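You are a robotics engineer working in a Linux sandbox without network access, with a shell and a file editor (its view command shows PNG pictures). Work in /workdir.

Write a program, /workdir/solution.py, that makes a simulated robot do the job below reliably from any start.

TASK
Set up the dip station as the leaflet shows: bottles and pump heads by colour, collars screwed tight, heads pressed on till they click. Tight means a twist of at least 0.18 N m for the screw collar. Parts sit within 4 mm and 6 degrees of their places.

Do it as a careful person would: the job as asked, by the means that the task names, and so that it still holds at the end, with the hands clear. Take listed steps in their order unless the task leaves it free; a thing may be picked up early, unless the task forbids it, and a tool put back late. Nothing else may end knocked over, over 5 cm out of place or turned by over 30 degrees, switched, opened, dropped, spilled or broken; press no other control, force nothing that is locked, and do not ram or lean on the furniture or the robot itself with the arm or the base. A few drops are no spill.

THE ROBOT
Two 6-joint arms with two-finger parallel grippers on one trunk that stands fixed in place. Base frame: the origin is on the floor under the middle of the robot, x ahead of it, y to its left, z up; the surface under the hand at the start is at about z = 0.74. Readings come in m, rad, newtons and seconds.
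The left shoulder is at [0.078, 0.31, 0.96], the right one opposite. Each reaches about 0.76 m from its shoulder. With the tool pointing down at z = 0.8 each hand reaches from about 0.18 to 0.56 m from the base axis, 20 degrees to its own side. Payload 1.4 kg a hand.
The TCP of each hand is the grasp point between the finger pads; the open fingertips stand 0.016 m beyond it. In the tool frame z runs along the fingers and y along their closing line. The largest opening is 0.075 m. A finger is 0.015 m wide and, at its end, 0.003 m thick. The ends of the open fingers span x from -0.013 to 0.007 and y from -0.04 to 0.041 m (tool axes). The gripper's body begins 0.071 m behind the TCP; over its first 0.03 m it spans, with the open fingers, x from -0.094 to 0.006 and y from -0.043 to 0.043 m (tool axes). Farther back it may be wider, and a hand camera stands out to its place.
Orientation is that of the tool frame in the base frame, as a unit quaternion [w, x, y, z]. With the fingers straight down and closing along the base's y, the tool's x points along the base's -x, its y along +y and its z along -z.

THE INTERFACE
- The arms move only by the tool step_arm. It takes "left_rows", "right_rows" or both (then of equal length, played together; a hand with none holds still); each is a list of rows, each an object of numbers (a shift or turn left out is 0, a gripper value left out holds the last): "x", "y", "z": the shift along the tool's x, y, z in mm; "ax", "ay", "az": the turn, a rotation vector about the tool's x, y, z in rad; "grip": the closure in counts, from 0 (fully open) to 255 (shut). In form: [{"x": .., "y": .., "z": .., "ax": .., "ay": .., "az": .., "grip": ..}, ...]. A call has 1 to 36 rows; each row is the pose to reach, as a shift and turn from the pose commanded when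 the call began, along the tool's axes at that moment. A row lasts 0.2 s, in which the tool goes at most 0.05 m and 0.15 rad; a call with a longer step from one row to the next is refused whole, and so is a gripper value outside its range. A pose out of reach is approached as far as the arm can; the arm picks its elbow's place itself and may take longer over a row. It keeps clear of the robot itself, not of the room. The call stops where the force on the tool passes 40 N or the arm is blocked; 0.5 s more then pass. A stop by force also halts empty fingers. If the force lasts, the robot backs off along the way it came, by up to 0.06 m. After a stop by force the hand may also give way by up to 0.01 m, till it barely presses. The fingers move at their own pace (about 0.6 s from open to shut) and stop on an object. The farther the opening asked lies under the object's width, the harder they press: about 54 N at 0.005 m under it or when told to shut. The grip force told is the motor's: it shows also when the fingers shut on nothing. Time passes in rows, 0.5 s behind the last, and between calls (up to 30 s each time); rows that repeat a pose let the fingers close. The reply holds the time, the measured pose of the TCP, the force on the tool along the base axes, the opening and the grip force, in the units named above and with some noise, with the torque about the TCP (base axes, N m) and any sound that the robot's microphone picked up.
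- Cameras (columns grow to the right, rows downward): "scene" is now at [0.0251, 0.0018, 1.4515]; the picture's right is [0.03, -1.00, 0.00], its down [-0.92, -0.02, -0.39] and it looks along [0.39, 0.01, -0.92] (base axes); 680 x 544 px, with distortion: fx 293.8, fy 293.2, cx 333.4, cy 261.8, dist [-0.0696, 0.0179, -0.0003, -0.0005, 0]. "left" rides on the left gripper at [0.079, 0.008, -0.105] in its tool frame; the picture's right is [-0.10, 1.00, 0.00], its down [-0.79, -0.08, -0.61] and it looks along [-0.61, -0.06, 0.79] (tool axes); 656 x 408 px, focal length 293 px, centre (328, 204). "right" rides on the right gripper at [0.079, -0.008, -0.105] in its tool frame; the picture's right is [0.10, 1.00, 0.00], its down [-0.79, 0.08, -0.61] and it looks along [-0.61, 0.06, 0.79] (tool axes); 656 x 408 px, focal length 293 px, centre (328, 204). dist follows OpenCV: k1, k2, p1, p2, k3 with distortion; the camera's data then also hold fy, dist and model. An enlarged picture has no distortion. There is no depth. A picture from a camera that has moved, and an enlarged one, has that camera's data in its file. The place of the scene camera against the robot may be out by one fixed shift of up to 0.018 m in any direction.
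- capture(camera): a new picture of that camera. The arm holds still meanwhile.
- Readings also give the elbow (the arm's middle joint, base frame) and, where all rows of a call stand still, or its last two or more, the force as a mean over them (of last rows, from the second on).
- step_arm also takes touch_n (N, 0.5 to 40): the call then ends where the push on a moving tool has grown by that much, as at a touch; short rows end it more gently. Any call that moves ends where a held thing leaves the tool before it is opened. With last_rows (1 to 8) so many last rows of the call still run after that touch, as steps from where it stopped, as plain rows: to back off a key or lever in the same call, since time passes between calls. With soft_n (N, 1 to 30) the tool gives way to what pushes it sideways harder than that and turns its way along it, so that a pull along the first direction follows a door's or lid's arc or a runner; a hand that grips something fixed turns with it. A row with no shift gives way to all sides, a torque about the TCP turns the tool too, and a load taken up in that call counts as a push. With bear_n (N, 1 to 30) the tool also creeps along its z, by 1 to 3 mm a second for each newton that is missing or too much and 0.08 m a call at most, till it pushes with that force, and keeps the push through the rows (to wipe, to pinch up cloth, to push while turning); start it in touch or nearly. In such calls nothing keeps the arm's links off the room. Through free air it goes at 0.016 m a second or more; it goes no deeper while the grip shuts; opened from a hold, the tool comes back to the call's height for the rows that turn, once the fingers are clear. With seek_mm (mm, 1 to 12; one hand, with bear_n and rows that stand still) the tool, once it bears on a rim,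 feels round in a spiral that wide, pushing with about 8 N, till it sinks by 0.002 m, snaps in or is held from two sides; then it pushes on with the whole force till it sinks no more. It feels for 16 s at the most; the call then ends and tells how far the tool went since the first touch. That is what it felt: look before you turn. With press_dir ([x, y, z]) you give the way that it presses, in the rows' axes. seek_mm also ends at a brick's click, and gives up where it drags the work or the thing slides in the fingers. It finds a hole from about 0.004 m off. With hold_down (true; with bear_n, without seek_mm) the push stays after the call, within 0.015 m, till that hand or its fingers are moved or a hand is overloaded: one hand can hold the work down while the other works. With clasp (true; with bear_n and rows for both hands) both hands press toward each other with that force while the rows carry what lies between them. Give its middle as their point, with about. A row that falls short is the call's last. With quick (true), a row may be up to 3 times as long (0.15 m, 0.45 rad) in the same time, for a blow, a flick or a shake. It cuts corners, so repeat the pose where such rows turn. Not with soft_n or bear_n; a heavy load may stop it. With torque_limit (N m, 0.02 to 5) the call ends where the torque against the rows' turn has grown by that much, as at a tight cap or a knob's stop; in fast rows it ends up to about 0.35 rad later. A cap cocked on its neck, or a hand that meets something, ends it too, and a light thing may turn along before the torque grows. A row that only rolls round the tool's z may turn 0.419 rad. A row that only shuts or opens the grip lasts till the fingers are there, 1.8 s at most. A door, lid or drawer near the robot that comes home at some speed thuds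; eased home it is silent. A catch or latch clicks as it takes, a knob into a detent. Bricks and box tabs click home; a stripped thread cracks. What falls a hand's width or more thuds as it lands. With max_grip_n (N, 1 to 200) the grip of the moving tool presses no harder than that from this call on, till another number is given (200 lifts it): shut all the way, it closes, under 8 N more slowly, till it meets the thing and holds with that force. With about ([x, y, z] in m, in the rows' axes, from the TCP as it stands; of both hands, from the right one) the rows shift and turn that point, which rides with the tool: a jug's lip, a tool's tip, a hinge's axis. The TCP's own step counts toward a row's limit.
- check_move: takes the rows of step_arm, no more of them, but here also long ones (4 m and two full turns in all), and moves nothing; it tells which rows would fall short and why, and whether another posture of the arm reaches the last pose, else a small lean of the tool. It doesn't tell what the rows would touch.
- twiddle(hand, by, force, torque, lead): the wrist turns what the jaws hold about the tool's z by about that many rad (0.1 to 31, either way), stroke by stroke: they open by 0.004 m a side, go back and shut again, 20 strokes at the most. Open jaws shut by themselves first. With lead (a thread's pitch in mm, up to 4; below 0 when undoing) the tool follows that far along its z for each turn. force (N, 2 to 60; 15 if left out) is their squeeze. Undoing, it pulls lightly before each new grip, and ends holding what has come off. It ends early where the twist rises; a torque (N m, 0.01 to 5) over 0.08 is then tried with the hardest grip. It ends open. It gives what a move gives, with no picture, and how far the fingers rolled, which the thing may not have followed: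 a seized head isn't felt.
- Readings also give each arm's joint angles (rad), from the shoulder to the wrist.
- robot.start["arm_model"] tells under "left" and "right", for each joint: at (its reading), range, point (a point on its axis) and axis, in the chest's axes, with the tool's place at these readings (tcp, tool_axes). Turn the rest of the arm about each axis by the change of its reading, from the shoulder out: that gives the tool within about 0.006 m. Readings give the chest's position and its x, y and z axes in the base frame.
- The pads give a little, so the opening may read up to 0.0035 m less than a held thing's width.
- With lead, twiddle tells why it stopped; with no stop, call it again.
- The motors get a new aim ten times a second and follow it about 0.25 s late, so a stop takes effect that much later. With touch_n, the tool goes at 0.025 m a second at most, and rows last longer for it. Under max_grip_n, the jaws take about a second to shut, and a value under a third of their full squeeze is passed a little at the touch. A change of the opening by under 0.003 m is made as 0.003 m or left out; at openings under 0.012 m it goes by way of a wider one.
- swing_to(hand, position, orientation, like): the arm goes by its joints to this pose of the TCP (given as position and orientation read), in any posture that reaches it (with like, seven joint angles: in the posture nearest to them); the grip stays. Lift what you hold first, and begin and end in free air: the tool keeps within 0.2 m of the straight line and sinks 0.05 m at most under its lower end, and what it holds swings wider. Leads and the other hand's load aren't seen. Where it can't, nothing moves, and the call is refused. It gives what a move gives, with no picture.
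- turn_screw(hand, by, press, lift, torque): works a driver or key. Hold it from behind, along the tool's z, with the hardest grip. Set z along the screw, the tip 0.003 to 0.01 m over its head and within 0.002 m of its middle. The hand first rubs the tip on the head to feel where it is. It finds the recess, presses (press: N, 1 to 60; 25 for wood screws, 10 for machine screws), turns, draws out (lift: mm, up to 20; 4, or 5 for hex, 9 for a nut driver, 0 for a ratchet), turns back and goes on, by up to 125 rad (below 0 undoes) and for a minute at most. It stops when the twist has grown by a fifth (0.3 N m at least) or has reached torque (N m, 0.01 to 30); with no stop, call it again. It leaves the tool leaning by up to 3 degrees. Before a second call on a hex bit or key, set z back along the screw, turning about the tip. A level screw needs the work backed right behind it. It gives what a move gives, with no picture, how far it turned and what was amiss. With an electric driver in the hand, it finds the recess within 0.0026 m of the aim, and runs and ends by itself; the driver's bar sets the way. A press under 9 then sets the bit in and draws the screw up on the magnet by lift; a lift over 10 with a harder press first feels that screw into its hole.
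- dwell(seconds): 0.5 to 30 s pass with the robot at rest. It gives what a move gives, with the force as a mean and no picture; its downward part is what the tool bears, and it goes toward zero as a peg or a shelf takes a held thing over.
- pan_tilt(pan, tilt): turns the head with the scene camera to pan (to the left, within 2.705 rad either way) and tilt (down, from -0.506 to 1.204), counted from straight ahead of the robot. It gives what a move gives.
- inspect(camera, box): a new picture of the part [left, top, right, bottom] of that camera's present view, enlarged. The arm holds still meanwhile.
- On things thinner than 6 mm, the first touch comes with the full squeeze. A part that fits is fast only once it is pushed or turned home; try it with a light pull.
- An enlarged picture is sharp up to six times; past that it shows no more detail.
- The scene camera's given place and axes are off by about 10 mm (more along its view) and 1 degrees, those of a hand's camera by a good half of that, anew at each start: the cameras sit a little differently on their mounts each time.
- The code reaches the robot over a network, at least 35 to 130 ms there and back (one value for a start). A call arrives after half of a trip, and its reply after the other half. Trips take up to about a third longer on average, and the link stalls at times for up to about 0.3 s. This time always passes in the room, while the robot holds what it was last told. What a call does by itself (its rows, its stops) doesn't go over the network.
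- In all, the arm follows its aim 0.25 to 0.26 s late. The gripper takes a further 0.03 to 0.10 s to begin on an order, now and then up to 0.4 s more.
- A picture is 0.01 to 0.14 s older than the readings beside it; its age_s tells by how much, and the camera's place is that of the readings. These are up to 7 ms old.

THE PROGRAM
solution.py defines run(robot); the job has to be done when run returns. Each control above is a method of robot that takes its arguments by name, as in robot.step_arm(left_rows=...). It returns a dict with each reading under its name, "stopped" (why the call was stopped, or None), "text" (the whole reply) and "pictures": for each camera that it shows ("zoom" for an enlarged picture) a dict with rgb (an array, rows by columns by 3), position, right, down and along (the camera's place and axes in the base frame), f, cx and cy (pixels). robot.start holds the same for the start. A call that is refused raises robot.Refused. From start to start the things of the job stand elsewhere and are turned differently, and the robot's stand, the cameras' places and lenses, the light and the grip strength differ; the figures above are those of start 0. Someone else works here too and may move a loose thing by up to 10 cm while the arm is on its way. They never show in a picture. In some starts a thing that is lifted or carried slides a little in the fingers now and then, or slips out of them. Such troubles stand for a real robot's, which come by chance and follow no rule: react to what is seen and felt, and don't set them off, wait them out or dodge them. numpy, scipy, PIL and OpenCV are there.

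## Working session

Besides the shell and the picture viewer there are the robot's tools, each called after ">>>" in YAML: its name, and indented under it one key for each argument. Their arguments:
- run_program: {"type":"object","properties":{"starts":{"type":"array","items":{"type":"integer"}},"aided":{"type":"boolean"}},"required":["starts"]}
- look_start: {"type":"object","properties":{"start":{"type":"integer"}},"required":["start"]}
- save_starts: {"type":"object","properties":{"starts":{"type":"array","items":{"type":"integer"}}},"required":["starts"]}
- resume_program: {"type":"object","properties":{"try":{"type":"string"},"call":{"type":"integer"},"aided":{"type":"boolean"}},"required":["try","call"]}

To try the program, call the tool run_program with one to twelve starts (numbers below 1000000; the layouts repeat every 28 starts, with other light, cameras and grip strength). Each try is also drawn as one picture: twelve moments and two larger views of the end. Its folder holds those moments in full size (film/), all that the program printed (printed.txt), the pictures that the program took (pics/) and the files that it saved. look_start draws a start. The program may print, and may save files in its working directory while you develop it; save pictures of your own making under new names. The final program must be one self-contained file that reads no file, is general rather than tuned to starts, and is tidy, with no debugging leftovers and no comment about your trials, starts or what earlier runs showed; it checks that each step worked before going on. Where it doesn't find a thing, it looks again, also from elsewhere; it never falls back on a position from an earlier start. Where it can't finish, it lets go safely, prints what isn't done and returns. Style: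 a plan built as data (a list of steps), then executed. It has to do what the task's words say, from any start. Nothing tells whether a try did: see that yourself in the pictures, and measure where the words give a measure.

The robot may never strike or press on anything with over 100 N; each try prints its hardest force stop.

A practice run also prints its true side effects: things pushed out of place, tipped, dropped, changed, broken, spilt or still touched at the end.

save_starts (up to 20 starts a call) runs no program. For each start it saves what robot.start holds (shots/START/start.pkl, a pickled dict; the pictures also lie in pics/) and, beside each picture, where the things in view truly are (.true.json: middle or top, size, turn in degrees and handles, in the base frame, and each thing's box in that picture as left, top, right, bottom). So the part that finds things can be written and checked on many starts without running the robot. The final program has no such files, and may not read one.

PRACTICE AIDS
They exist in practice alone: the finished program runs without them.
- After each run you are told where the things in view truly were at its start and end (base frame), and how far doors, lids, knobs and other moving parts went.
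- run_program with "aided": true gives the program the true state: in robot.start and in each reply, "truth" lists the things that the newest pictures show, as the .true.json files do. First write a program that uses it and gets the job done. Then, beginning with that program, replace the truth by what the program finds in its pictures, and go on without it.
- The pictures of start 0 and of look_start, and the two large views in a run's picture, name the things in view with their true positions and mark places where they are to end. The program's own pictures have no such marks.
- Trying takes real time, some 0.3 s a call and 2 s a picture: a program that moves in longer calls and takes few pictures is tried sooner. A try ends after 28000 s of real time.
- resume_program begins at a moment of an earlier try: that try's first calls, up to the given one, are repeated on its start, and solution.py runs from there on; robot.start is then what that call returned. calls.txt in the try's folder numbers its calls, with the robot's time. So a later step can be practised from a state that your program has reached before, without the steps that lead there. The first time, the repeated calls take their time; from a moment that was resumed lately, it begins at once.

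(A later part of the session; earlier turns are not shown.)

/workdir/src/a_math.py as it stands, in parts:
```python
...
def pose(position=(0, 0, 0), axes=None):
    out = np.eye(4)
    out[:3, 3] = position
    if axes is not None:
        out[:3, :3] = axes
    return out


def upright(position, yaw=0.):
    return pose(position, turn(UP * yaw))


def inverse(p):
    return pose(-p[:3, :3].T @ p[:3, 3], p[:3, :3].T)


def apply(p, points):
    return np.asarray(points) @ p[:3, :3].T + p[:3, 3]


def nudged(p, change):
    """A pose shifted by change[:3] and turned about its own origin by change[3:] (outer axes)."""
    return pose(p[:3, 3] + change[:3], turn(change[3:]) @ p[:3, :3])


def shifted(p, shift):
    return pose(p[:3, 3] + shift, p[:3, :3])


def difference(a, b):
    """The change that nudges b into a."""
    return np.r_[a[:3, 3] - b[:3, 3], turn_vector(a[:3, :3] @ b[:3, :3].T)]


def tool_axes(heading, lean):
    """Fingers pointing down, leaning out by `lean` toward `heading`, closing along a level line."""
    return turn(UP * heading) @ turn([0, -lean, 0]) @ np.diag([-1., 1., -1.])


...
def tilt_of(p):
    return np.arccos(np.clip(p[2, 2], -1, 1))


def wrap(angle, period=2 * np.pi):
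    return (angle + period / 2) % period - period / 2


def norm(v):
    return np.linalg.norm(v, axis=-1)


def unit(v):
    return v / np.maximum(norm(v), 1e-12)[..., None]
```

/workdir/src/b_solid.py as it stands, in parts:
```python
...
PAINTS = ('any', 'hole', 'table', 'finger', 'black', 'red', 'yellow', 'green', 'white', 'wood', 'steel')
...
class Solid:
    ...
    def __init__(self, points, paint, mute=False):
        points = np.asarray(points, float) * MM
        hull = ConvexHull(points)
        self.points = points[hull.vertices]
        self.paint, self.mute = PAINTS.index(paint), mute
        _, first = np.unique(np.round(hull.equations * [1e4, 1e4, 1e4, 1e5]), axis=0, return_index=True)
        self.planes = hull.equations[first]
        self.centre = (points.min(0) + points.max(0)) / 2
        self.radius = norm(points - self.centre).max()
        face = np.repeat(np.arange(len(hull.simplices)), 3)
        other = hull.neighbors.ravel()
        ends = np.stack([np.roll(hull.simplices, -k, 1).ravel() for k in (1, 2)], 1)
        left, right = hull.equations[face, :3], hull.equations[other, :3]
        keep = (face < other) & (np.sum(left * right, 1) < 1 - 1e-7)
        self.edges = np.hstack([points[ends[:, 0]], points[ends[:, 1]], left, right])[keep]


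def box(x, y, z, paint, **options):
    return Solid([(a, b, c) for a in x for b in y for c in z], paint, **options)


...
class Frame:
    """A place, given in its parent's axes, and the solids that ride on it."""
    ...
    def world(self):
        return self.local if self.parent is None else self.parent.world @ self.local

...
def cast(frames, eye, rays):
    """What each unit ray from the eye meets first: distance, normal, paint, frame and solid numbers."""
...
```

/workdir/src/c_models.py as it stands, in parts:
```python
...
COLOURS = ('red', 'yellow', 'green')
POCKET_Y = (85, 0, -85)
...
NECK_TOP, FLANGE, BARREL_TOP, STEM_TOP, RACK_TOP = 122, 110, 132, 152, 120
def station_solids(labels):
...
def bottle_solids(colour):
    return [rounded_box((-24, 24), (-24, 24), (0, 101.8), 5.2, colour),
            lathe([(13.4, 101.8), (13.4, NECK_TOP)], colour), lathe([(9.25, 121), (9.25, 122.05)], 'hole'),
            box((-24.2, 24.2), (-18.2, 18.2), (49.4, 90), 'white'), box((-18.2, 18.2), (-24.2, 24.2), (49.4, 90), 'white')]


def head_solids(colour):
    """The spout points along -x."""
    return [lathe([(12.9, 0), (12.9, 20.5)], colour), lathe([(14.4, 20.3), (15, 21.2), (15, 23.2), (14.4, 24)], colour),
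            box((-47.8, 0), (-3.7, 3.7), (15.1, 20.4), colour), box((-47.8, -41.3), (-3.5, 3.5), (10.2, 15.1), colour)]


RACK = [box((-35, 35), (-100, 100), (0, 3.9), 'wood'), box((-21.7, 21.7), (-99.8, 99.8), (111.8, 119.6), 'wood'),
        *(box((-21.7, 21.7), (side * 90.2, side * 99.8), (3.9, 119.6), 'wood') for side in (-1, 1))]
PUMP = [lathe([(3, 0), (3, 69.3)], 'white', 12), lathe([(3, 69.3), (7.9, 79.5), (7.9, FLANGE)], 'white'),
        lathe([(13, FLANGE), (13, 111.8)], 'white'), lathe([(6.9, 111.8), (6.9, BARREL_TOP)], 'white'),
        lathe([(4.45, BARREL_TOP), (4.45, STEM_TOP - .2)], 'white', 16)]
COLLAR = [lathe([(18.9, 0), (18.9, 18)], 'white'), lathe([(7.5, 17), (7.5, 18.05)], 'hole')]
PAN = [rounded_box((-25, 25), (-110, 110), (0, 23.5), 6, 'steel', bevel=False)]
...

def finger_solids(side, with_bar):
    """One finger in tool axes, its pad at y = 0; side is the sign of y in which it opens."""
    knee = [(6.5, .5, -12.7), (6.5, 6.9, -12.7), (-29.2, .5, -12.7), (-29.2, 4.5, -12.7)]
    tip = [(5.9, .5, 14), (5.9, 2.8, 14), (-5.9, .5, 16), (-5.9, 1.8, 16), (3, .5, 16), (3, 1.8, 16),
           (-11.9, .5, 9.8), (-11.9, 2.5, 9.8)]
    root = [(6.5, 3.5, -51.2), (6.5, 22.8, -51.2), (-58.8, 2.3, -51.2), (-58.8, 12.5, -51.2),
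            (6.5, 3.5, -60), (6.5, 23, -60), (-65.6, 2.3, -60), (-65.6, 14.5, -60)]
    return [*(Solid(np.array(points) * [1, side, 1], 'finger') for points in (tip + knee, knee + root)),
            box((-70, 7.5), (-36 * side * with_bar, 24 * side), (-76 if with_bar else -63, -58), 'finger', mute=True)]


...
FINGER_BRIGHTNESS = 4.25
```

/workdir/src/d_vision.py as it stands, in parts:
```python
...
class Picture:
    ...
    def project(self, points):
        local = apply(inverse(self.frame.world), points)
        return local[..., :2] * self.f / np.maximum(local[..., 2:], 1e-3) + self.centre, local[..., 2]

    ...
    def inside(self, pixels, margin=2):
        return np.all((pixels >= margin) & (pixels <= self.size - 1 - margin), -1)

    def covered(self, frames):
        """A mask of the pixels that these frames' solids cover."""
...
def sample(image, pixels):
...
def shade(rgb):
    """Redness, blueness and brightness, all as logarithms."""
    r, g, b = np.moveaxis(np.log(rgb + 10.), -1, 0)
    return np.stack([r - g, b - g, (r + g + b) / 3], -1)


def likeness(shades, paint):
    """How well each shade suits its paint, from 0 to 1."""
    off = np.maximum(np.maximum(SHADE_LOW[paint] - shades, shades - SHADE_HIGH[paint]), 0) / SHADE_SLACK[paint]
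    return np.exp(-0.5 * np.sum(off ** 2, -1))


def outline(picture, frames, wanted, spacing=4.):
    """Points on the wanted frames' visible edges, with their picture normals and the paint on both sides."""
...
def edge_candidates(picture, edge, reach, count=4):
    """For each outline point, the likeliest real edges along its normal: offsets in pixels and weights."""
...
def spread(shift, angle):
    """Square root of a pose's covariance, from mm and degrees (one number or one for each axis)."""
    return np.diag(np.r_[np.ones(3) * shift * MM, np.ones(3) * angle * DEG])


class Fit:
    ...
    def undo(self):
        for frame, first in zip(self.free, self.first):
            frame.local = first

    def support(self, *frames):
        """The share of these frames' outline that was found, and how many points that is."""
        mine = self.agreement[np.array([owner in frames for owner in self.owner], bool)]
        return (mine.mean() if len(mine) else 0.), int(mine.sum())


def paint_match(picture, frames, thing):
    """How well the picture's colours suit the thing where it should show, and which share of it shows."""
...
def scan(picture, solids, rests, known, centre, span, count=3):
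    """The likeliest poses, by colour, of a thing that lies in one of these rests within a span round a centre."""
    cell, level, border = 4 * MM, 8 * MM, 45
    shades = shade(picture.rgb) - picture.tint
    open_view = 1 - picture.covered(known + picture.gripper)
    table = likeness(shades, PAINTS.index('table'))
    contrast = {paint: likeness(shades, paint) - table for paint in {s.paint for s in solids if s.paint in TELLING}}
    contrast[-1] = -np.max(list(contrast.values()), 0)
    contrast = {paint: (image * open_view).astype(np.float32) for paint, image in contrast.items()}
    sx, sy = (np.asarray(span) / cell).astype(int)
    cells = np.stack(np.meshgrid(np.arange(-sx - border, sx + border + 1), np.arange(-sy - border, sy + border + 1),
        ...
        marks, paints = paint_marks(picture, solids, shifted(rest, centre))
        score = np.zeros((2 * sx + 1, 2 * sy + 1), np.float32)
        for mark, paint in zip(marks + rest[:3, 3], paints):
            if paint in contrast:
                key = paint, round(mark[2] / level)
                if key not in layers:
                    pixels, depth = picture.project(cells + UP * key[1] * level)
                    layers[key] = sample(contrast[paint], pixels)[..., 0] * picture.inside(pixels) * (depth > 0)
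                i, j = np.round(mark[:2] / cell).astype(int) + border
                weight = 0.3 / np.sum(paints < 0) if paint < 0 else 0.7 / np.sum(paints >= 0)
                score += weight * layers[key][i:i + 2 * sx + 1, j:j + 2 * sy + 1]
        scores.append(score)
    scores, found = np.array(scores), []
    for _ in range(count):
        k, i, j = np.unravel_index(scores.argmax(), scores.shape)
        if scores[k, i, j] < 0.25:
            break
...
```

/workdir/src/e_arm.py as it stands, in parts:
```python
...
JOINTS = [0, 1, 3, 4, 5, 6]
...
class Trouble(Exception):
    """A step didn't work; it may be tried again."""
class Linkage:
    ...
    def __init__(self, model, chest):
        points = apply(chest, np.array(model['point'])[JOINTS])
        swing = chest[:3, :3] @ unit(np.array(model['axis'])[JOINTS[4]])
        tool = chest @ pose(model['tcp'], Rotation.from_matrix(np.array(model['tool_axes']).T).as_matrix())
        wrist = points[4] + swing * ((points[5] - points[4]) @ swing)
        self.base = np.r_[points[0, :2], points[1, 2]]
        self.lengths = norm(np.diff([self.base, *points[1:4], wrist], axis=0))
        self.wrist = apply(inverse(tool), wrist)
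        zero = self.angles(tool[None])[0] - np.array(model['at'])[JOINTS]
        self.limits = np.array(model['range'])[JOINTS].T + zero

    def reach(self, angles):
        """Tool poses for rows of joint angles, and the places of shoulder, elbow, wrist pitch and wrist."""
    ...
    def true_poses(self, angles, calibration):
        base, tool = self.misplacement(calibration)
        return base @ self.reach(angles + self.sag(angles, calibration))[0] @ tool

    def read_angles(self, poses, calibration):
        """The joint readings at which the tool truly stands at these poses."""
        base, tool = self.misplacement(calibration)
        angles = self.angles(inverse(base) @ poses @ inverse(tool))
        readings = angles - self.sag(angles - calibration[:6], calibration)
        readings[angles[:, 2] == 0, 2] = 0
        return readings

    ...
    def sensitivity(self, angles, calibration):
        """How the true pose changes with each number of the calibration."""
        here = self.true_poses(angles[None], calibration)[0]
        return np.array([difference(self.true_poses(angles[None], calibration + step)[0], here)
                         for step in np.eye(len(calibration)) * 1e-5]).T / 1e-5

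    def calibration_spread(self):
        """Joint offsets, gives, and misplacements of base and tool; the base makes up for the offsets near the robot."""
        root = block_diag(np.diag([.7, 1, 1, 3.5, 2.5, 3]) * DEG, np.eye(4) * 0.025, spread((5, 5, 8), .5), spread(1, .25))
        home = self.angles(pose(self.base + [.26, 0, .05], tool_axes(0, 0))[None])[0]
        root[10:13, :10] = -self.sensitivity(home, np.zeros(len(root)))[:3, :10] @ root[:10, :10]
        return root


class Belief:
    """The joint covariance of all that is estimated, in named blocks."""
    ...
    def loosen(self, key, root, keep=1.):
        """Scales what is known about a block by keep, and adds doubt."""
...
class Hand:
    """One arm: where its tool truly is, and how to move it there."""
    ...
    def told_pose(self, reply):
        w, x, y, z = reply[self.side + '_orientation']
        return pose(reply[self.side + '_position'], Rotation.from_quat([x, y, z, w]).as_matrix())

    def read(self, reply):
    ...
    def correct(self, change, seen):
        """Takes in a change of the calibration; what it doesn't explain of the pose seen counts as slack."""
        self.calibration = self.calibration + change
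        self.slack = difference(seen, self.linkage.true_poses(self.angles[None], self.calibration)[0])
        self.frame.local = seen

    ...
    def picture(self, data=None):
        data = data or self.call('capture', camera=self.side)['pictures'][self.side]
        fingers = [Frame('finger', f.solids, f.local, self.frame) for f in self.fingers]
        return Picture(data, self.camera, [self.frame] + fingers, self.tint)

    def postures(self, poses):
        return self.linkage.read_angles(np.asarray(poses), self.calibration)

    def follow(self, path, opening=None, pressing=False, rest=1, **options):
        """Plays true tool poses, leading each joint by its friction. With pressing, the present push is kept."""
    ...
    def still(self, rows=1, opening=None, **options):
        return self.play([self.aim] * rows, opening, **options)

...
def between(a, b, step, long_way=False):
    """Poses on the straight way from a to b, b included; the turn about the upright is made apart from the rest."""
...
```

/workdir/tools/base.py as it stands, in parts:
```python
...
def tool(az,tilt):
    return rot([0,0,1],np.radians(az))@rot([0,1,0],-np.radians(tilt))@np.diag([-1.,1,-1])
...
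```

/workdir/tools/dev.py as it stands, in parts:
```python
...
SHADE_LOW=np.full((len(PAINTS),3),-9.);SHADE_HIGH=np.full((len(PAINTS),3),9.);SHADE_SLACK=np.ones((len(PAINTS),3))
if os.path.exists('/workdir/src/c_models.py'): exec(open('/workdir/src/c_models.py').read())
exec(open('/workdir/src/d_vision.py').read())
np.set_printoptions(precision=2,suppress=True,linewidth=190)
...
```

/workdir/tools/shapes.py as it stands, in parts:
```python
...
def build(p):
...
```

View /workdir/runs/006_start8/film.png

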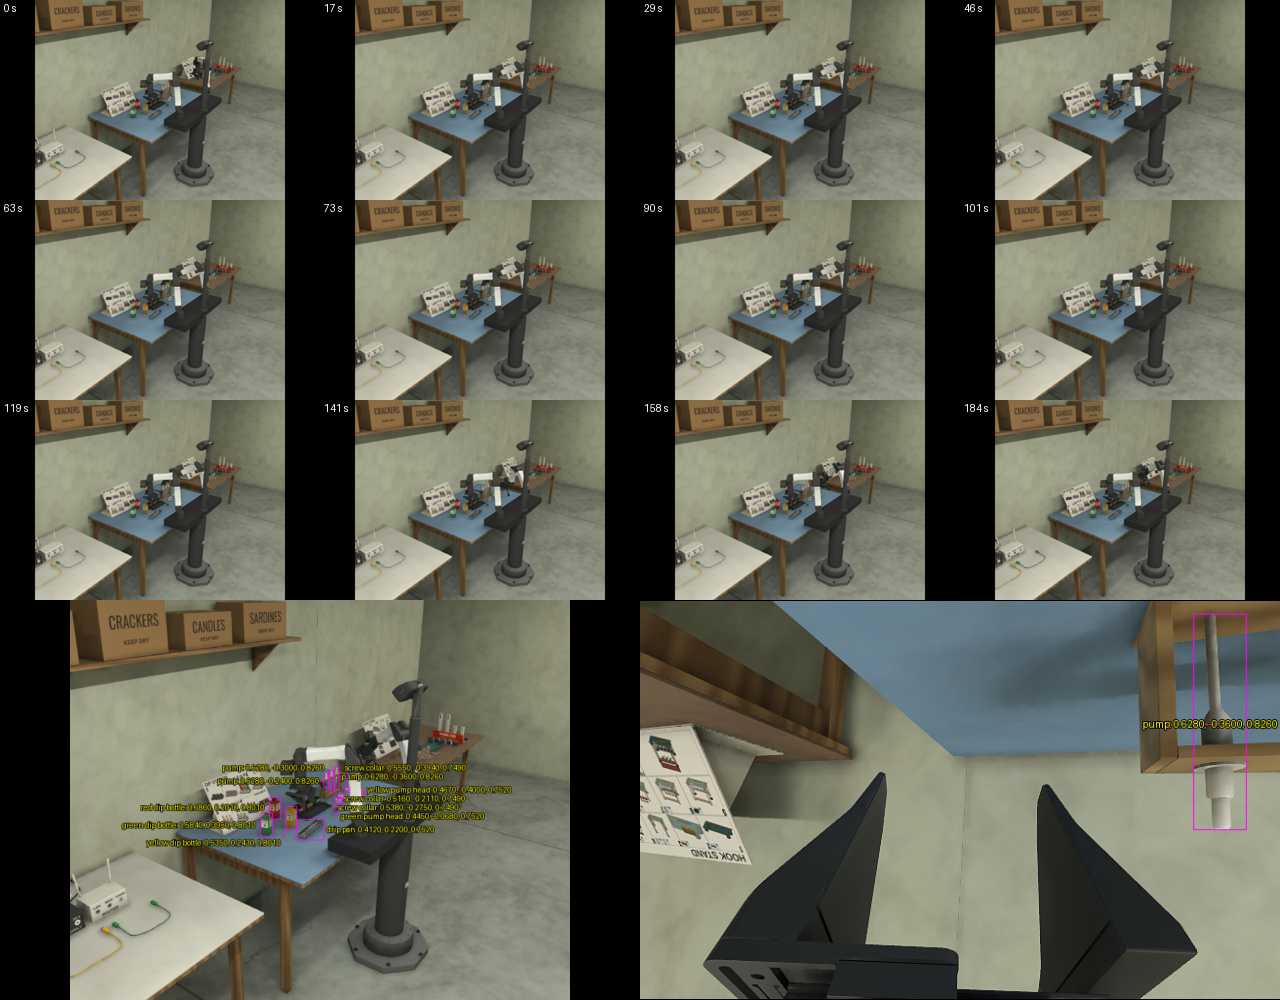

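```bash
cd /workdir && python - <<'EOF'
p='src/b_solid.py';s=open(p).read()
s=s.replace("        self.centre = (points.min(0) + points.max(0)) / 2\n","        self.low, self.high = points.min(0), points.max(0)\n        self.centre = (self.low + self.high) / 2\n")
s+='''

def gaps(frames, points, cap=0.06):
    """How far each point is from the nearest solid at least, up to a cap."""
    out = np.full(len(points), cap)
    for frame in frames:
        local = apply(inverse(frame.world), points)
        low, high = np.min([s.low for s in frame.solids], 0), np.max([s.high for s in frame.solids], 0)
        close = np.flatnonzero(np.all((local > low - cap) & (local < high + cap), 1))
        local = local[close]
        for solid in frame.solids:
            near = np.all((local > solid.low - cap) & (local < solid.high + cap), 1)
            gap = (local[near] @ solid.planes[:, :3].T + solid.planes[:, 3]).max(1)
            out[close[near]] = np.minimum(out[close[near]], gap)
    return out


def skin(solids, spacing):
    """Points along the solids' edges, about this far apart."""
    edges = np.vstack([solid.edges for solid in solids])
    points = np.vstack([np.linspace(e[:3], e[3:6], int(norm(e[3:6] - e[:3]) / spacing) + 2) for e in edges])
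    return points[np.unique(np.round(points / spacing), axis=0, return_index=True)[1]]
'''
open(p,'w').write(s)
p='src/c_models.py';s=open(p).read()
s=s.replace('''

def finger_solids(side, with_bar):''','''
# period: the turn after which a thing looks the same; it is pinched at a height, across a width, from some headings,
# with its axis through this point of the tool.
Kind = namedtuple('Kind', 'period height width headings point')
TIP, ALL_ROUND = np.array([-3, 0, 9]) * MM, np.arange(0, 360, 15)
KINDS = {'station': Kind(360, 0, 0, (), TIP), 'rack': Kind(180, 0, 0, (), TIP),
         'pan': Kind(180, 21 * MM, 50 * MM, (90, 270), TIP),
         'bottle': Kind(90, 78 * MM, 48 * MM, (0, 90, 180, 270), np.array([-4, 0, 1]) * MM),
         'pump': Kind(15, 125.5 * MM, 13.8 * MM, ALL_ROUND, TIP),
         'collar': Kind(15, 12.5 * MM, 37.6 * MM, ALL_ROUND, TIP),
         'head': Kind(360, 15 * MM, 28 * MM, ALL_ROUND[np.abs(wrap(ALL_ROUND, 180)) <= 45], TIP)}


def finger_solids(side, with_bar):''')
open(p,'w').write(s)
EOF
cat > src/f_scene.py <<'EOF'


# ---------------------------------------------------------------- the scene

TABLE = 0.74
STILL = spread(0.06, 0.05)


class Thing(Frame):
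    def __init__(self, kind, solids, colour=None):
        super().__init__(f'{colour} {kind}' if colour else kind, solids)
        self.kind, self.colour, self.found, self.seated = KINDS[kind], colour, False, False
        self.skin = skin(solids, 9 * MM)

    def rests(self):
        """The ways it may stand on the table, as finely turned as its length asks."""
        period = self.kind.period
        if not len(self.kind.headings):
            return [upright((0, 0, 0), yaw * DEG) for yaw in range(-20, 21, 5)]
        step = max(10 * MM / norm(self.skin[:, :2]).max() / DEG, 5)
        return [upright((0, 0, 0), yaw * DEG) for yaw in np.linspace(0, period, int(period / step) + 1, endpoint=False)]


class Scene:
    """What is known of the things and the arms, and how pictures add to it."""

    def __init__(self, robot):
        self.belief, self.hands = Belief(), []
        self.hands += [Hand(robot, side, self.belief, self.hands) for side in ('left', 'right')]
        self.table = Frame('table', [box((200, 720), (-500, 500), (-20, 0), 'table', mute=True),
                                     box((-500, 1500), (-1000, 1000), (-200, -.1), 'any', mute=True)], pose(UP * TABLE))
        self.station, self.rack = Thing('station', station_solids(['any'] * 3)), Thing('rack', RACK)
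        self.pan = Thing('pan', PAN)
        self.bottles = {colour: Thing('bottle', bottle_solids(colour), colour) for colour in COLOURS}
        self.heads = {colour: Thing('head', head_solids(colour), colour) for colour in COLOURS}
        self.pumps, self.collars = [Thing('pump', PUMP) for _ in range(3)], [Thing('collar', COLLAR) for _ in range(3)]
        self.things = [self.station, self.rack, *self.bottles.values(), self.pan, *self.collars, *self.heads.values(),
                       *self.pumps]
        self.label_votes = np.zeros((3, 3))

    def known(self, *but):
        return [thing for thing in self.things if thing.found and thing not in but]

    def place(self, thing, place, doubt):
        """Sets what is believed of a thing's place anew."""
        thing.parent, thing.local, thing.found = None, place, True
        self.belief.loosen(thing, doubt, keep=0)

    def calibrate_camera(self, hand):
        """Finds how the camera sits on the gripper, and its tint, from the fingers at three openings."""
        pictures = []
        for opening in (25 * MM, 50 * MM, FULL_OPENING):
            hand.still(3, opening)
            pictures.append(hand.picture())
        seen = pictures[-1]
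        inner = cv2.erode(seen.covered(seen.gripper[1:]), np.ones((41, 41))) > 0
        hand.tint[:] = (np.median(shade(seen.rgb[inner]), 0) - UP * FINGER_BRIGHTNESS) * [1, 1, .5]
        fingers = [finger for picture in pictures for finger in picture.gripper[1:]]
        fit = Fit(pictures, [], fingers, [hand.camera], spread(7, .45))
        if fit.support(*fingers)[0] < 0.4:
            fit.undo()
            raise Trouble(f"the {hand.side} camera doesn't show its fingers as expected")

    def fit(self, pictures, wanted):
        """Fits the wanted things and the tools concerned to pictures, within what is believed."""
        tools = [p.frame.parent for p in pictures] + [thing.parent for thing in wanted]
        hands = [hand for hand in self.hands if hand.frame in tools]
        for thing in wanted:
            self.belief.loosen(thing, STILL)
        rows = [self.belief.rows({hand: hand.linkage.sensitivity(hand.angles, hand.calibration), hand.frame: np.eye(6)})
                for hand in hands]
        rows += [self.belief.rows({thing: np.kron(np.eye(2), thing.parent.world[:3, :3] if thing.parent else np.eye(3))})
                 for thing in wanted]
        rows = np.vstack(rows)
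        root = np.linalg.cholesky(rows @ self.belief.covariance @ rows.T + 1e-10 * np.eye(len(rows)))
        others = [part for hand in self.hands if hand.frame not in tools[:len(pictures)] for part in (hand.frame, *hand.fingers)]
        fit = Fit(pictures, [self.table] + self.known() + others, wanted, [hand.frame for hand in hands] + wanted, root)
        fit.gain = np.linalg.solve(root, rows @ self.belief.covariance).T
        return fit

    def accept(self, fit):
        """Lets everything that is believed follow a fit."""
        change, blocks = fit.gain @ fit.state, self.belief.blocks
        self.belief.covariance -= fit.gain @ (np.eye(len(fit.state)) - fit.covariance) @ fit.gain.T
        for thing in self.known(*fit.free):
            thing.local = nudged(thing.local, change[blocks[thing]])
        for hand in self.hands:
            seen = hand.pose
            if hand.frame not in fit.free:
                seen = nudged(hand.linkage.true_poses(hand.angles[None], hand.calibration + change[blocks[hand]])[0],
                              hand.slack + change[blocks[hand.frame]])
            hand.correct(change[blocks[hand]], seen)

    def look(self, *hands, focus=None):
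        """Takes pictures and sharpens what is believed by them. Returns them."""
        pictures = [hand.picture() for hand in hands]
        landmarks = [thing for thing in self.known(focus) if any(self.in_view(p, thing) for p in pictures)]
        if landmarks:
            fit = self.fit(pictures, landmarks)
            share, count = fit.support(*landmarks)
            if share > 0.45 and count > 50:
                self.accept(fit)
                self.read_labels(pictures[0])
            else:
                fit.undo()
        return pictures

    def in_view(self, picture, thing):
        pixels, depth = picture.project(apply(thing.world, thing.skin))
        return np.any(picture.inside(pixels, -30) & (depth > 0))

    def confirm(self, pictures, thing, least=0.5):
        """Fits one thing; true if it shows about where it is believed to be."""
        fit = self.fit(pictures, [thing])
        share, count = fit.support(thing)
        match = max(paint_match(picture, self.known(), thing)[0] for picture in pictures)
        if share > least and count >= 12 and match > 0.6:
            self.accept(fit)
            return True
        fit.undo()
        return False

    def find(self, picture, thing, centre=(0.5, 0), span=(0.28, 0.56)):
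        """Searches a picture for a thing on the table."""
        thing.found, trials = False, []
        for place in scan(picture, thing.solids, thing.rests(), self.known(), np.r_[centre, TABLE], span):
            self.place(thing, place, spread((9, 9, .2), (.2, .2, 0 if thing.kind.period < 30 else 8)))
            fit = self.fit([picture], [thing])
            share, count = fit.support(thing)
            match, shown = paint_match(picture, self.known(), thing)
            free = gaps(self.known(thing), apply(thing.world, thing.skin)).min() > -3 * MM
            if share > 0.55 and count >= 15 and match > 0.7 and shown > 0.55 and free:
                trials.append((share * match * np.sqrt(shown), [frame.local for frame in fit.free], fit))
            fit.undo()
        thing.found = bool(trials)
        if trials:
            _, places, fit = max(trials, key=lambda trial: trial[0])
            for frame, place in zip(fit.free, places):
                frame.local = place
            self.accept(fit)
        return thing.found

    def read_labels(self, picture):
        """Adds up how well each pocket's label suits each colour."""
        if not self.station.found:
            return
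        eye, frames = picture.frame.position, [self.station] + self.known(self.station) + picture.gripper
        for votes, y in zip(self.label_votes, POCKET_Y):
            points = apply(self.station.world, np.array([(-30.7, y + dy, z) for dy in range(-22, 23, 4) for z in (28, 40)]) * MM)
            pixels, depth = picture.project(points)
            shows = (cast(frames, eye, unit(points - eye))[0] > norm(points - eye) - 2 * MM) & picture.inside(pixels) & (depth > 0)
            shades = shade(sample(picture.rgb, pixels)) - picture.tint
            votes += [likeness(shades, PAINTS.index(colour)) @ shows for colour in COLOURS]

    def labels(self):
        """The colours of the pockets from left to right, or None while they aren't clear."""
        order = max(permutations(range(3)), key=lambda order: self.label_votes[range(3), order].sum())
        votes = self.label_votes[range(3), order]
        return [COLOURS[k] for k in order] if np.all(votes > 5 + 0.6 * self.label_votes.sum(1)) else None
EOF
cat > src/g_plan.py <<'EOF'


# ---------------------------------------------------------------- planning

LEANS = np.arange(0, 81, 10) * DEG
BACK_OFF = 45 * MM
BODY = np.array([(x, y, z, 17) for x in (-8, -36, -66, -80) for y in (-28, 0, 28) for z in (-75, -95)] +
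                [(-44, 0, -118, 42), (-44, 0, -150, 42), (20, 0, -118, 18), (45, 0, -120, 15), (68, 0, -120, 15)]) * MM
FINGER_SKIN = skin(finger_solids(1, True)[:2], 8 * MM)

Place = namedtuple('Place', 'pose lift')
Hop = namedtuple('Hop', 'hand grasp place')


def grasp_of(kind, heading, lean):
    """The tool's pose in the axes of the thing that it holds."""
    return pose(UP * kind.height, tool_axes(heading, lean)) @ pose(-kind.point)


def backed_off(poses, distance=BACK_OFF):
    return poses @ pose(-UP * distance)


def raised(poses, height):
    return pose(UP * height) @ poses


class Planner:
    """Chooses grasps and ways that are in reach and clear of what is known."""

    def __init__(self, scene):
        self.scene = scene
        x, y, z = scene.hands[0].linkage.base / MM
        self.trunk = Frame('trunk', [box((-200, x + 90), (-y - 130, y + 130), (0, z - 55), 'any'),
                                     box((-100, 40), (-50, 50), (0, 1600), 'any')])

    def balls(self, hand, poses, angles):
        """Centres and radii of balls that cover the gripper's body, its camera and the forearm."""
        joints = hand.linkage.reach(angles + hand.calibration[:6])[1] + hand.calibration[10:13]
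        gripper = np.vstack([BODY, np.r_[apply(hand.camera.local, -UP * 9 * MM), 17 * MM]])
        forearm = [joints[:, 1] + share * (joints[:, 2] - joints[:, 1]) for share in (.5, .75, 1)] + [joints[:, 3]]
        centres = np.concatenate([gripper[:, :3] @ poses[:, :3, :3].transpose(0, 2, 1) + poses[:, None, :3, 3],
                                  np.stack(forearm, 1)], 1)
        return centres, np.r_[gripper[:, 3], [42 * MM] * 4]

    def clearance(self, hand, poses, opening, thing=None, carried=False):
        """For each pose the room to the joints' limits, and the gaps at the fingers and at all else that moves."""
        scene, angles = self.scene, hand.postures(poses)
        room, fingers, body = hand.linkage.room(angles), np.zeros(len(poses)), np.zeros(len(poses))
        reached = room > 0
        if not reached.any():
            return room, fingers, body
        poses, obstacles = poses[reached], [scene.table, self.trunk] + scene.known(thing, hand.held)
        points = np.vstack([(FINGER_SKIN + [0, opening / 2, 0]) * [1, side, 1] for side in (1, -1)] +
                           ([apply(thing.local, thing.skin)] if carried else []))
        points = points @ poses[:, :3, :3].transpose(0, 2, 1) + poses[:, None, :3, 3]
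        fingers[reached] = gaps(obstacles, points.reshape(-1, 3)).reshape(len(poses), -1).min(1)
        centres, radii = self.balls(hand, poses, angles[reached])
        gap = gaps(obstacles, centres.reshape(-1, 3)).reshape(len(poses), -1) - radii
        other = next(h for h in scene.hands if h is not hand)
        other_centres, other_radii = self.balls(other, other.pose[None], other.angles[None])
        apart = norm(centres[:, :, None] - other_centres) - radii[:, None] - other_radii
        body[reached] = np.minimum(gap.min(1), apart.min((1, 2)) - 15 * MM)
        return room, fingers, body

    def ease(self, hand, thing, place):
        """How easy each grasp (by lean and heading) is for the thing at a place; 0 where it can't be had."""
        kind = thing.kind
        poses = place.pose @ np.array([grasp_of(kind, h * DEG, lean) for lean in LEANS for h in kind.headings])
        ease = np.where(np.abs(poses[:, 2, 1]) < 0.3, 1., 0.)
        for stage, extra in ((poses, 10), (raised(poses, place.lift), 0), (backed_off(poses), 14), (backed_off(poses, 20 * MM), 14)):
            live = ease > 0
            if live.any():
                room, fingers, body = self.clearance(hand, stage[live], kind.width + extra * MM, thing)
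                ease[live] = np.min([ease[live], (room - 0.04) / 0.3, (body - 2 * MM) / (12 * MM), fingers / (1.2 * MM)], 0)
        angles = hand.postures(poses)
        comfort = 1 - 0.15 * np.abs(angles[:, 4]) - 0.05 * np.abs(angles[:, 5]) - 0.05 * np.abs(angles[:, 3] - 0.5)
        return (np.maximum(ease, 0) * comfort).reshape(len(LEANS), -1)

    def hop(self, thing, goal, relays):
        """The first grasp and place on the easiest way to a goal, by way of relay places where one grasp won't do."""
        kind, hands = thing.kind, self.scene.hands
        places, eases = [], []
        for more in ([Place(thing.world, self.way_out(thing)), goal], *relays):
            places += more
            eases += [np.array([self.ease(hand, thing, place) for hand in hands]) for place in more]
            table = np.array(eases).reshape(len(places), len(hands), len(LEANS), 360 // kind.period, -1)
            best = table.max(3).reshape(len(places), -1)
            links = np.minimum(best[:, None], best)
            cost = 1 + 0.6 / np.maximum(links.max(2), 1e-9)
            to_goal = np.where(np.arange(len(places)) == 1, 0, np.inf)
            for _ in range(3):
                to_goal = np.minimum(to_goal, (cost + to_goal).min(1))
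            first = 1 + np.argmin((cost[0] + to_goal)[1:])
            total = cost[0, first] + to_goal[first]
            if total < (3.4 if len(places) == 2 else 6.5):
                break
        if total > 1e3:
            raise Trouble(f'no grasp takes the {thing.name} to its place')
        side, lean, heading = np.unravel_index(links[0, first].argmax(), table[0, :, :, 0].shape)
        here, there = (kind.headings[table[k, side, lean, :, heading].argmax() * table.shape[4] + heading] for k in (0, first))
        place = Place(places[first].pose @ upright((0, 0, 0), (there - here) * DEG), places[first].lift)
        return Hop(hands[side], grasp_of(kind, here * DEG, LEANS[lean]), place), first == 1

    def way_out(self, thing):
        """How far a thing has to be lifted from where it is."""
        return (FLANGE + 12) * MM if thing in self.scene.pumps and tilt_of(thing.world) < 0.5 else 30 * MM

    def route(self, hand, goal, step):
        """The shortest clear way of a few: straight, or over what lies between."""
        start, routes = hand.pose, [[goal]]
        for rise in np.arange(0, 0.22, 0.03):
            top = max(start[2, 3], goal[2, 3]) + rise
            for inward in (0, 0.06, 0.13):
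                ends = [shifted(p, UP * (top - p[2, 3]) + inward * unit((hand.linkage.base - p[:3, 3]) * [1, 1, 0]))
                        for p in (start, goal)]
                lifted, over = (raised(p, min(top - p[2, 3], 0.06)) for p in (start, goal))
                routes += [[ends[0], goal], [ends[1], goal], [*ends, goal], [lifted, *ends, over, goal]]
        routes.sort(key=lambda route: norm(np.diff([p[:3, 3] for p in [start] + route], axis=0)).sum())
        best = -np.inf, None
        for route in routes:
            for long_way in (False, True):
                legs = list(zip([start] + route, route))
                path = np.concatenate([between(a, b, 12 * MM, long_way and norm(difference(a, b)[3:]) > 1) for a, b in legs])
                angles = hand.postures(path)
                if hand.linkage.room(angles)[len(path) // 8:].min() <= 0.02 or \
                        np.abs(np.diff([hand.angles, *angles], axis=0)).max() > 0.5:
                    continue
                _, fingers, body = self.clearance(hand, path, hand.opening, hand.held, hand.held is not None)
                gap = np.minimum(fingers, body)
                from_ends = [gap[k] - 4 * MM + 0.2 * norm(path[:, :3, 3] - path[k, :3, 3]) for k in (0, -1)]
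                spare = np.min(gap - np.minimum(16 * MM, np.min(from_ends, 0)))
                if spare > best[0]:
                    best = spare, np.concatenate([between(a, b, step, long_way and norm(difference(a, b)[3:]) > 1)
                                                  for a, b in legs]), gap.min()
                if spare >= 0:
                    return best[1]
                break
        if best[1] is None or best[0] < -10 * MM:
            raise Trouble(f'no clear way for the {hand.side} hand')
        return best[1]
EOF
```

```text
(no output)
```

```bash
cd /workdir && cat > src/h_job.py <<'EOF'


# ---------------------------------------------------------------- the job

# Tool places for the left hand, mirrored for the right one: x, y, z over the table, heading and lean in degrees.
PARK = (0.26, 0.42, 0.28, 10, 5)
VIEWS = ((0.30, 0.14, 0.29, -12, 20), (0.42, 0.20, 0.25, -35, 38), (0.33, 0.33, 0.28, 8, 18), (0.34, 0.25, 0.24, -45, 0))
MORE_VIEWS = ((0.28, 0.22, 0.30, 0, -12), (0.42, 0.40, 0.25, -35, 10), (0.42, 0.10, 0.24, 45, 15), (0.36, 0.06, 0.26, -10, 5),
              (0.30, 0.42, 0.30, 10, 0), (0.48, 0.30, 0.27, 0, 35))


def view_pose(hand, view):
    x, y, z, heading, lean = view
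    return pose((x, y * hand.sign, TABLE + z), tool_axes(heading * hand.sign * DEG, lean * DEG))


class Job:
    def __init__(self, robot):
        self.scene = Scene(robot)
        self.planner = Planner(self.scene)
        self.hands = self.scene.hands

    def other(self, hand):
        return self.hands[hand is self.hands[0]]

    def travel(self, hand, goal, opening=None):
        reply = hand.follow(self.planner.route(hand, goal, 0.018 if hand.held else 0.03), opening)
        if reply['stopped']:
            raise Trouble(f"the {hand.side} hand was stopped on its way: {reply['stopped']}")

    def park(self, hand):
        if norm(hand.pose[:3, 3] - view_pose(hand, PARK)[:3, 3]) > 0.03:
            self.travel(hand, view_pose(hand, PARK))

    def survey(self):
        scene = self.scene
        for hand in self.hands:
            scene.calibrate_camera(hand)
        for views in (VIEWS, MORE_VIEWS):
            for hand in self.hands:
                self.park(self.other(hand))
                for view in views:
                    self.travel(hand, view_pose(hand, view))
                    picture, = scene.look(hand)
                    for thing in scene.things[:-3]:
                        if not thing.found and (thing is scene.station or scene.station.found):
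                            scene.find(picture, thing)
                    scene.read_labels(picture)
                    if scene.rack.found and not scene.pumps[0].found:
                        for pump, y in zip(scene.pumps, RACK_Y):
                            scene.place(pump, scene.rack.world @ pose(np.array([0, y, RACK_TOP - FLANGE]) * MM),
                                        spread((2, 2, .5), (.5, .5, 0)))
            if all(thing.found for thing in scene.things) and scene.labels():
                break
        self.order = scene.labels()
        scene.station.solids = station_solids(self.order)

    def plan(self):
        return [('survey', self.survey, ())]


def run(robot):
    job = Job(robot)
    for name, action, arguments in job.plan():
        action(*arguments)
EOF
cat > tools/hooks.py <<'EOF'


# ================================================================ development hooks
import pickle, time, sys, traceback, os
np.set_printoptions(precision=1, suppress=True, linewidth=200)
U = np.r_[[MM] * 3, [DEG] * 3]
DEV = dict(calls=0, clock=0, truth=[], log=[], job=None, quiet=False)
_G = globals()
class _P(pickle.Pickler):
    def persistent_id(s, o):
        if o is DEV.get('robot'): return 'robot'
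        if isinstance(o, type) and _G.get(o.__name__) is o and o.__module__ == Job.__module__: return o.__name__
class _U(pickle.Unpickler):
    def persistent_load(s, n): return DEV.get('robot') if n == 'robot' else _G[n]
def say(*a): print(f"[{DEV['calls']} {DEV['clock']:.0f}s]", *a, flush=True)
def checkpoint(job, step):
    with open(f"ck_{DEV['calls']:04d}.pkl", 'wb') as f: _P(f).dump((job, step))
_call = Hand.call
def _logged(self, name, **a):
    DEV['calls'] += 1
    r = _call(self, name, **a)
    DEV['clock'] = r['clock']; DEV['reply'] = r
    if r.get('truth'): DEV['truth'] = r['truth']
    extra = [l for l in r['text'].split('\n') if not l.startswith(('left', 'right', 'chest', 'clock', 'head', 'truth')) and name != 'capture']
    if r['stopped'] or extra: say('   robot:', self.side, (r['stopped'] or '')[:230], [e[:200] for e in extra if e != r['stopped'] and 'stopped' not in e] or '')
    DEV['log'].append(dict(call=DEV['calls'], name=name, side=self.side, args={k: v for k, v in a.items() if 'rows' not in k}, pose=self.pose, angles=self.angles, aim=self.aim,
                           force=self.force, torque=self.torque, opening=self.opening, clock=r['clock']))
    return r
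Hand.call = _logged
def draw(pic, frames, wanted=None, s=2, g=.8):
    im = cv2.resize((255 * (pic.raw / 255.) ** g).astype(np.uint8), None, fx=s, fy=s, interpolation=cv2.INTER_CUBIC)
    e = outline(pic, frames, wanted or frames, spacing=5)
    if e:
        o, w = edge_candidates(pic, e, 3); ok = np.max((w > .15) * (np.abs(o) < 1.3), 1)
        for p, k in zip(e['pixels'], ok):
            cv2.circle(im, tuple(((p + .5) * s * 16 - 8).astype(int)), 16, (0, 255, 255) if k else (255, 0, 255), -1, cv2.LINE_AA, 4)
    return np.ascontiguousarray(im[::-1, ::-1, ::-1])
def snap(pic, tag=''):
    sc = DEV['job'].scene
    cv2.imwrite(f"ov_{DEV['calls']:04d}_{pic.frame.parent.name[0]}{tag}.jpg", draw(pic, [sc.table] + sc.known(), sc.known()))
def rel(thing):
    sc = DEV['job'].scene
    return difference(inverse(sc.station.world) @ thing.world, np.eye(4)) / U
def truth_of(thing):
    key = thing.name.split()[-1]; sc = DEV['job'].scene; best = None
    mid = apply(inverse(sc.station.world) @ thing.world, (thing.skin.min(0) + thing.skin.max(0)) / 2) + [.608, 0, .74]
    for t in DEV['truth']:
        if t['name'].split()[-1] == key and (thing.colour or '') in t['name']:
            d = mid - t['centre']
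            if best is None or norm(d) < norm(best[0]): best = d, t
    if not best: return ''
    return f"err {best[0] / MM} yaw {wrap(rel(thing)[5] - best[1]['yaw'] - 90, thing.kind.period):.1f} tilt {best[1].get('tilt')}"
_find = Scene.find
def _find2(self, picture, thing, *a, **k):
    t = time.process_time(); r = _find(self, picture, thing, *a, **k)
    if r: say('  found', thing.name, rel(thing), truth_of(thing), f'{time.process_time() - t:.1f}s')
    return r
Scene.find = _find2
_fit = Scene.fit
def _fit2(self, pictures, wanted):
    f = _fit(self, pictures, wanted); DEV['fit'] = f; return f
Scene.fit = _fit2
_look = Scene.look
def _look2(self, *hands, **k):
    before = hands[0].pose; DEV['fit'] = None; t = time.process_time()
    r = _look(self, *hands, **k); f = DEV['fit']
    if f and not DEV['quiet']: say('  look', hands[0].side, '%.2f %d' % f.support(*f.wanted), difference(hands[0].pose, before) / U, f'{time.process_time() - t:.1f}s')
    if not k.get('focus'):
        for p in r: snap(p)
    return r
Scene.look = _look2
_confirm = Scene.confirm
def _confirm2(self, pictures, thing, *a, **k):
    before = thing.world; r = _confirm(self, pictures, thing, *a, **k)
    say('  confirm', thing.name, r, '%.2f %d' % DEV['fit'].support(thing), 'moved', difference(thing.world, before) / U, truth_of(thing))
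    for p in pictures: snap(p)
    return r
Scene.confirm = _confirm2
def run(robot):
    DEV['robot'] = robot; DEV['truth'] = robot.start.get('truth', [])
    if RESUME:
        job, first = _U(open(RESUME, 'rb')).load(); DEV['calls'] = int(RESUME[-8:-4])
        for h in job.hands: h.read(robot.start)
    else: job, first = Job(robot), 0
    DEV['job'] = job
    try:
        if 'experiment' in _G and RESUME: experiment(job)
        else:
            for k, (name, action, arguments) in enumerate(job.plan()):
                if k < first: continue
                say('STEP', k, name); checkpoint(job, k)
                if k >= LAST: break
                action(*arguments)
            else: checkpoint(job, k + 1)
            if 'experiment' in _G: experiment(job)
    except Exception: traceback.print_exc(file=sys.stdout); checkpoint(job, -1)
    say('END')
    pickle.dump(DEV['log'], open('log.pkl', 'wb'))
EOF
cat > tools/build.py <<'EOF'
import sys,glob,argparse
p=argparse.ArgumentParser();p.add_argument('--final',action='store_true');p.add_argument('--resume');p.add_argument('--last',type=int,default=999);p.add_argument('--exp');p.add_argument('--out',default='/workdir/solution.py')
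a=p.parse_args()
s=''.join(open(f).read() for f in sorted(glob.glob('/workdir/src/*.py')))
if not a.final:
    s+=open('/workdir/tools/hooks.py').read()+f'\nRESUME={("/workdir/"+a.resume) if a.resume else None!r}\nLAST={a.last}\n'
    if a.exp:s+=open(a.exp).read()
compile(s,'solution.py','exec');open(a.out,'w').write(s);print(len(s.split('\n')),'lines')
EOF
cat > tools/offline.py <<'EOF'
import subprocess,sys
subprocess.run(['python','/workdir/tools/build.py','--out','/tmp/sol_off.py'],stdout=subprocess.DEVNULL)
exec(compile(open('/tmp/sol_off.py').read(),'/tmp/sol_off.py','exec'))
import json,glob
def load(path):
    job,step=_U(open(path,'rb')).load();DEV['job']=job;return job
def picture_of(run,call,hand):
    d=json.load(open(f'{run}/pics/{call:03d}_{hand.side}.json'));d['rgb']=cv2.imread(f'{run}/pics/{call:03d}_{hand.side}.png')[...,::-1]
    return hand.picture(d)
EOF
cat > /tmp/t1.py <<'EOF'
exec(open('/workdir/tools/offline.py').read())
class R: pass
r=R();r.start=pickle.load(open('shots/0/start.pkl','rb'));r.Refused=KeyError
job=Job(r);DEV['job']=job;sc=job.scene
DEV['truth']=json.load(open('shots/0/pics/000_scene.true.json'))['things']
for h in job.hands:
    L=h.linkage;print(L.lengths/MM,L.wrist/MM,L.limits,difference(h.pose,h.told_pose(r.start))/U)
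    c=np.random.randn(22)@L.calibration_spread().T;q=h.angles[None]
    print((L.read_angles(L.true_poses(q,c),c)-q)*1000)
    for v in VIEWS+MORE_VIEWS+(PARK,):print(L.room(h.postures([view_pose(h,v)]))*100,end=' ')
    t=time.time();p=job.planner.route(h,view_pose(h,VIEWS[0]),.03);print(len(p),time.time()-t)
h=job.hands[1];pic=h.picture(r.start['pictures']['right'])
Fit([pic],[],pic.gripper[1:],[h.camera],spread(7,.45))
for t in sc.things[:-3]: sc.find(pic,t)
cv2.imwrite('view/a.png',draw(pic,[sc.table]+sc.known()))
EOF
python /tmp/t1.py
```

```text
[ 20.  264.  252.3  74. ] [ -44.    -0.  -166.3] [[-1.6 -1.5 -0.2 -1.3 -1.5 -1.1]
 [ 4.   2.1  2.8  1.8  1.5  3.1]] [ 0.  0.  0.  0. -0.  0.]
[[ 0. -0.  0.  0.  0.  0.]]
[33.7] [72.5] [36.] [20.1] [-18.8] [19.2] [-21.8] [4.8] [-3.6] [57.4] [13.] 11 0.0053255558013916016
[ 20.  264.  252.2  74. ] [ -44.    -0.  -166.3] [[-2.6 -1.5 -0.2 -1.3 -1.5 -2.1]
 [ 3.   2.1  2.8  1.8  1.5  2.1]] [ 0. -0. -0. -0. -0.  0.]
[[-0.  0.  0. -0. -0. -0.]]
[33.7] [72.4] [36.] [20.1] [-18.9] [19.2] [11.8] [4.7] [-3.7] [57.3] [13.] 12 0.0052411556243896484Traceback (most recent call last):
  File "/tmp/t1.py", line 14, in <module>
    for t in sc.things[:-3]: sc.find(pic,t)
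                             ~~~~~~~^^^^^^^
  File "/tmp/sol_off.py", line 1257, in _find2
    t = time.process_time(); r = _find(self, picture, thing, *a, **k)
                                 ~~~~~^^^^^^^^^^^^^^^^^^^^^^^^^^^^^^^
  File "/tmp/sol_off.py", line 963, in find
    for place in scan(picture, thing.solids, thing.rests(), self.known(), np.r_[centre, TABLE], span):
                 ~~~~^^^^^^^^^^^^^^^^^^^^^^^^^^^^^^^^^^^^^^^^^^^^^^^^^^^^^^^^^^^^^^^^^^^^^^^^^^^^^^^^
  File "/tmp/sol_off.py", line 589, in scan
    score += weight * layers[key][i:i + 2 * sx + 1, j:j + 2 * sy + 1]
ValueError: operands could not be broadcast together with shapes (141,281) (141,0) (141,281) 
```

```bash
cd /workdir && python - <<'EOF'
p='src/e_arm.py';s=open(p).read()
s=s.replace('''        swing = chest[:3, :3] @ unit(np.array(model['axis'])[JOINTS[4]])
''','''        axes = unit(np.array(model['axis'])[JOINTS]) @ chest[:3, :3].T
''').replace("wrist = points[4] + swing * ((points[5] - points[4]) @ swing)","wrist = points[4] + axes[4] * ((points[5] - points[4]) @ axes[4])")
s=s.replace('''        zero = self.angles(tool[None])[0] - np.array(model['at'])[JOINTS]
        self.limits = np.array(model['range'])[JOINTS].T + zero
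''','''        start = self.angles(tool[None])[0]
        senses = np.sign(np.sum(axes * [difference(p, tool)[3:] for p in self.reach(start + 0.1 * np.eye(6))[0]], 1))
        self.limits = np.sort(start + senses * (np.array(model['range']).T - model['at'])[:, JOINTS], 0)
''')
open(p,'w').write(s)
p='src/d_vision.py';s=open(p).read()
s=s.replace("cell, level, border = 4 * MM, 8 * MM, 45","cell, level, border = 4 * MM, 8 * MM, 64")
s=s.replace("i, j = np.round(mark[:2] / cell).astype(int) + border","i, j = np.clip(np.round(mark[:2] / cell).astype(int) + border, 0, 2 * border)")
open(p,'w').write(s)
p='src/h_job.py';s=open(p).read()
s=s.replace("PARK = (0.26, 0.42, 0.28, 10, 5)","PARK = (0.28, 0.43, 0.27, 30, 15)")
s=s.replace('''MORE_VIEWS = ((0.28, 0.22, 0.30, 0, -12), (0.42, 0.40, 0.25, -35, 10), (0.42, 0.10, 0.24, 45, 15), (0.36, 0.06, 0.26, -10, 5),
              (0.30, 0.42, 0.30, 10, 0), (0.48, 0.30, 0.27, 0, 35))''','''MORE_VIEWS = ((0.28, 0.22, 0.22, 0, -5), (0.42, 0.40, 0.25, -35, 10), (0.42, 0.10, 0.24, 30, 25), (0.36, 0.06, 0.25, -10, 10),
              (0.30, 0.42, 0.24, 10, 0), (0.48, 0.30, 0.27, 0, 35))''')
open(p,'w').write(s)
EOF
python /tmp/t1.py
```

```text
[ 20.  264.  252.3  74. ] [ -44.    -0.  -166.3] [[-3.  -1.5 -0.2 -1.3 -1.5 -2.1]
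 [ 2.6  2.1  2.8  1.8  1.5  2.1]] [ 0.  0.  0.  0. -0.  0.]
[[-0. -0. -0.  0.  0.  0.]]
[33.7] [72.5] [36.] [20.1] [22.9] [19.2] [32.8] [21.1] [20.8] [57.4] [34.] 11 0.00586700439453125
[ 20.  264.  252.2  74. ] [ -44.    -0.  -166.3] [[-2.6 -1.5 -0.2 -1.3 -1.5 -2.1]
 [ 3.   2.1  2.8  1.8  1.5  2.1]] [ 0. -0. -0. -0. -0.  0.]
[[ 0. -0.  0. -0. -0.  0.]]
[33.7] [72.4] [36.] [20.1] [22.9] [19.2] [32.8] [21.1] [20.8] [57.3] [34.] 12 0.0054781436920166016
[0 0s]   found station [0. 0. 0. 0. 0. 0.]  1.2s
[0 0s]   found rack [  18.7 -297.2   -0.8    0.2   -0.1    0.8]  0.7s
[0 0s]   found red bottle [ 71.4 227.    0.1   0.   -0.   87.3] err [-0.6  0.9  0.1] yaw 0.3 tilt 0 0.7s
[0 0s]   found collar [ -46.3 -368.5   -0.3    0.1   -0.     4.1] err [ 1.7  2.5 -0.3] yaw -0.9 tilt 0 0.3s
[0 0s]   found red head [-264.7 -165.9   -0.4    0.1   -0.   -97.9] err [ 2.5  0.3 -0.3] yaw 0.1 tilt 0 0.6s
[0 0s]   found yellow head [-266.4 -305.1   -0.6    0.1   -0.1  -78.2] err [ 3.2  0.9 -0.6] yaw -0.2 tilt 0 0.6s
[0 0s]   found green head [-178.2  -30.4   -0.4    0.1   -0.1  -62.7] err [ 2.2  1.2 -0.4] yaw -1.7 tilt 0 0.6s
```

```bash
cd /workdir && cat > /tmp/exp.py <<'EOF'
def experiment(job):
    sc=job.scene;say(job.order,sc.label_votes.ravel())
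    for t in sc.things: say(t.name,t.found,rel(t),truth_of(t))
    for h in job.hands: say(h.side,h.calibration[:6]/DEG,h.calibration[6:10]*100,h.calibration[10:16]/U,h.calibration[16:]/U,h.tint*100)
    say(sc.station.world[:3,3]*1000)
EOF
python tools/build.py --exp /tmp/exp.py
```

```text
1310 lines
```

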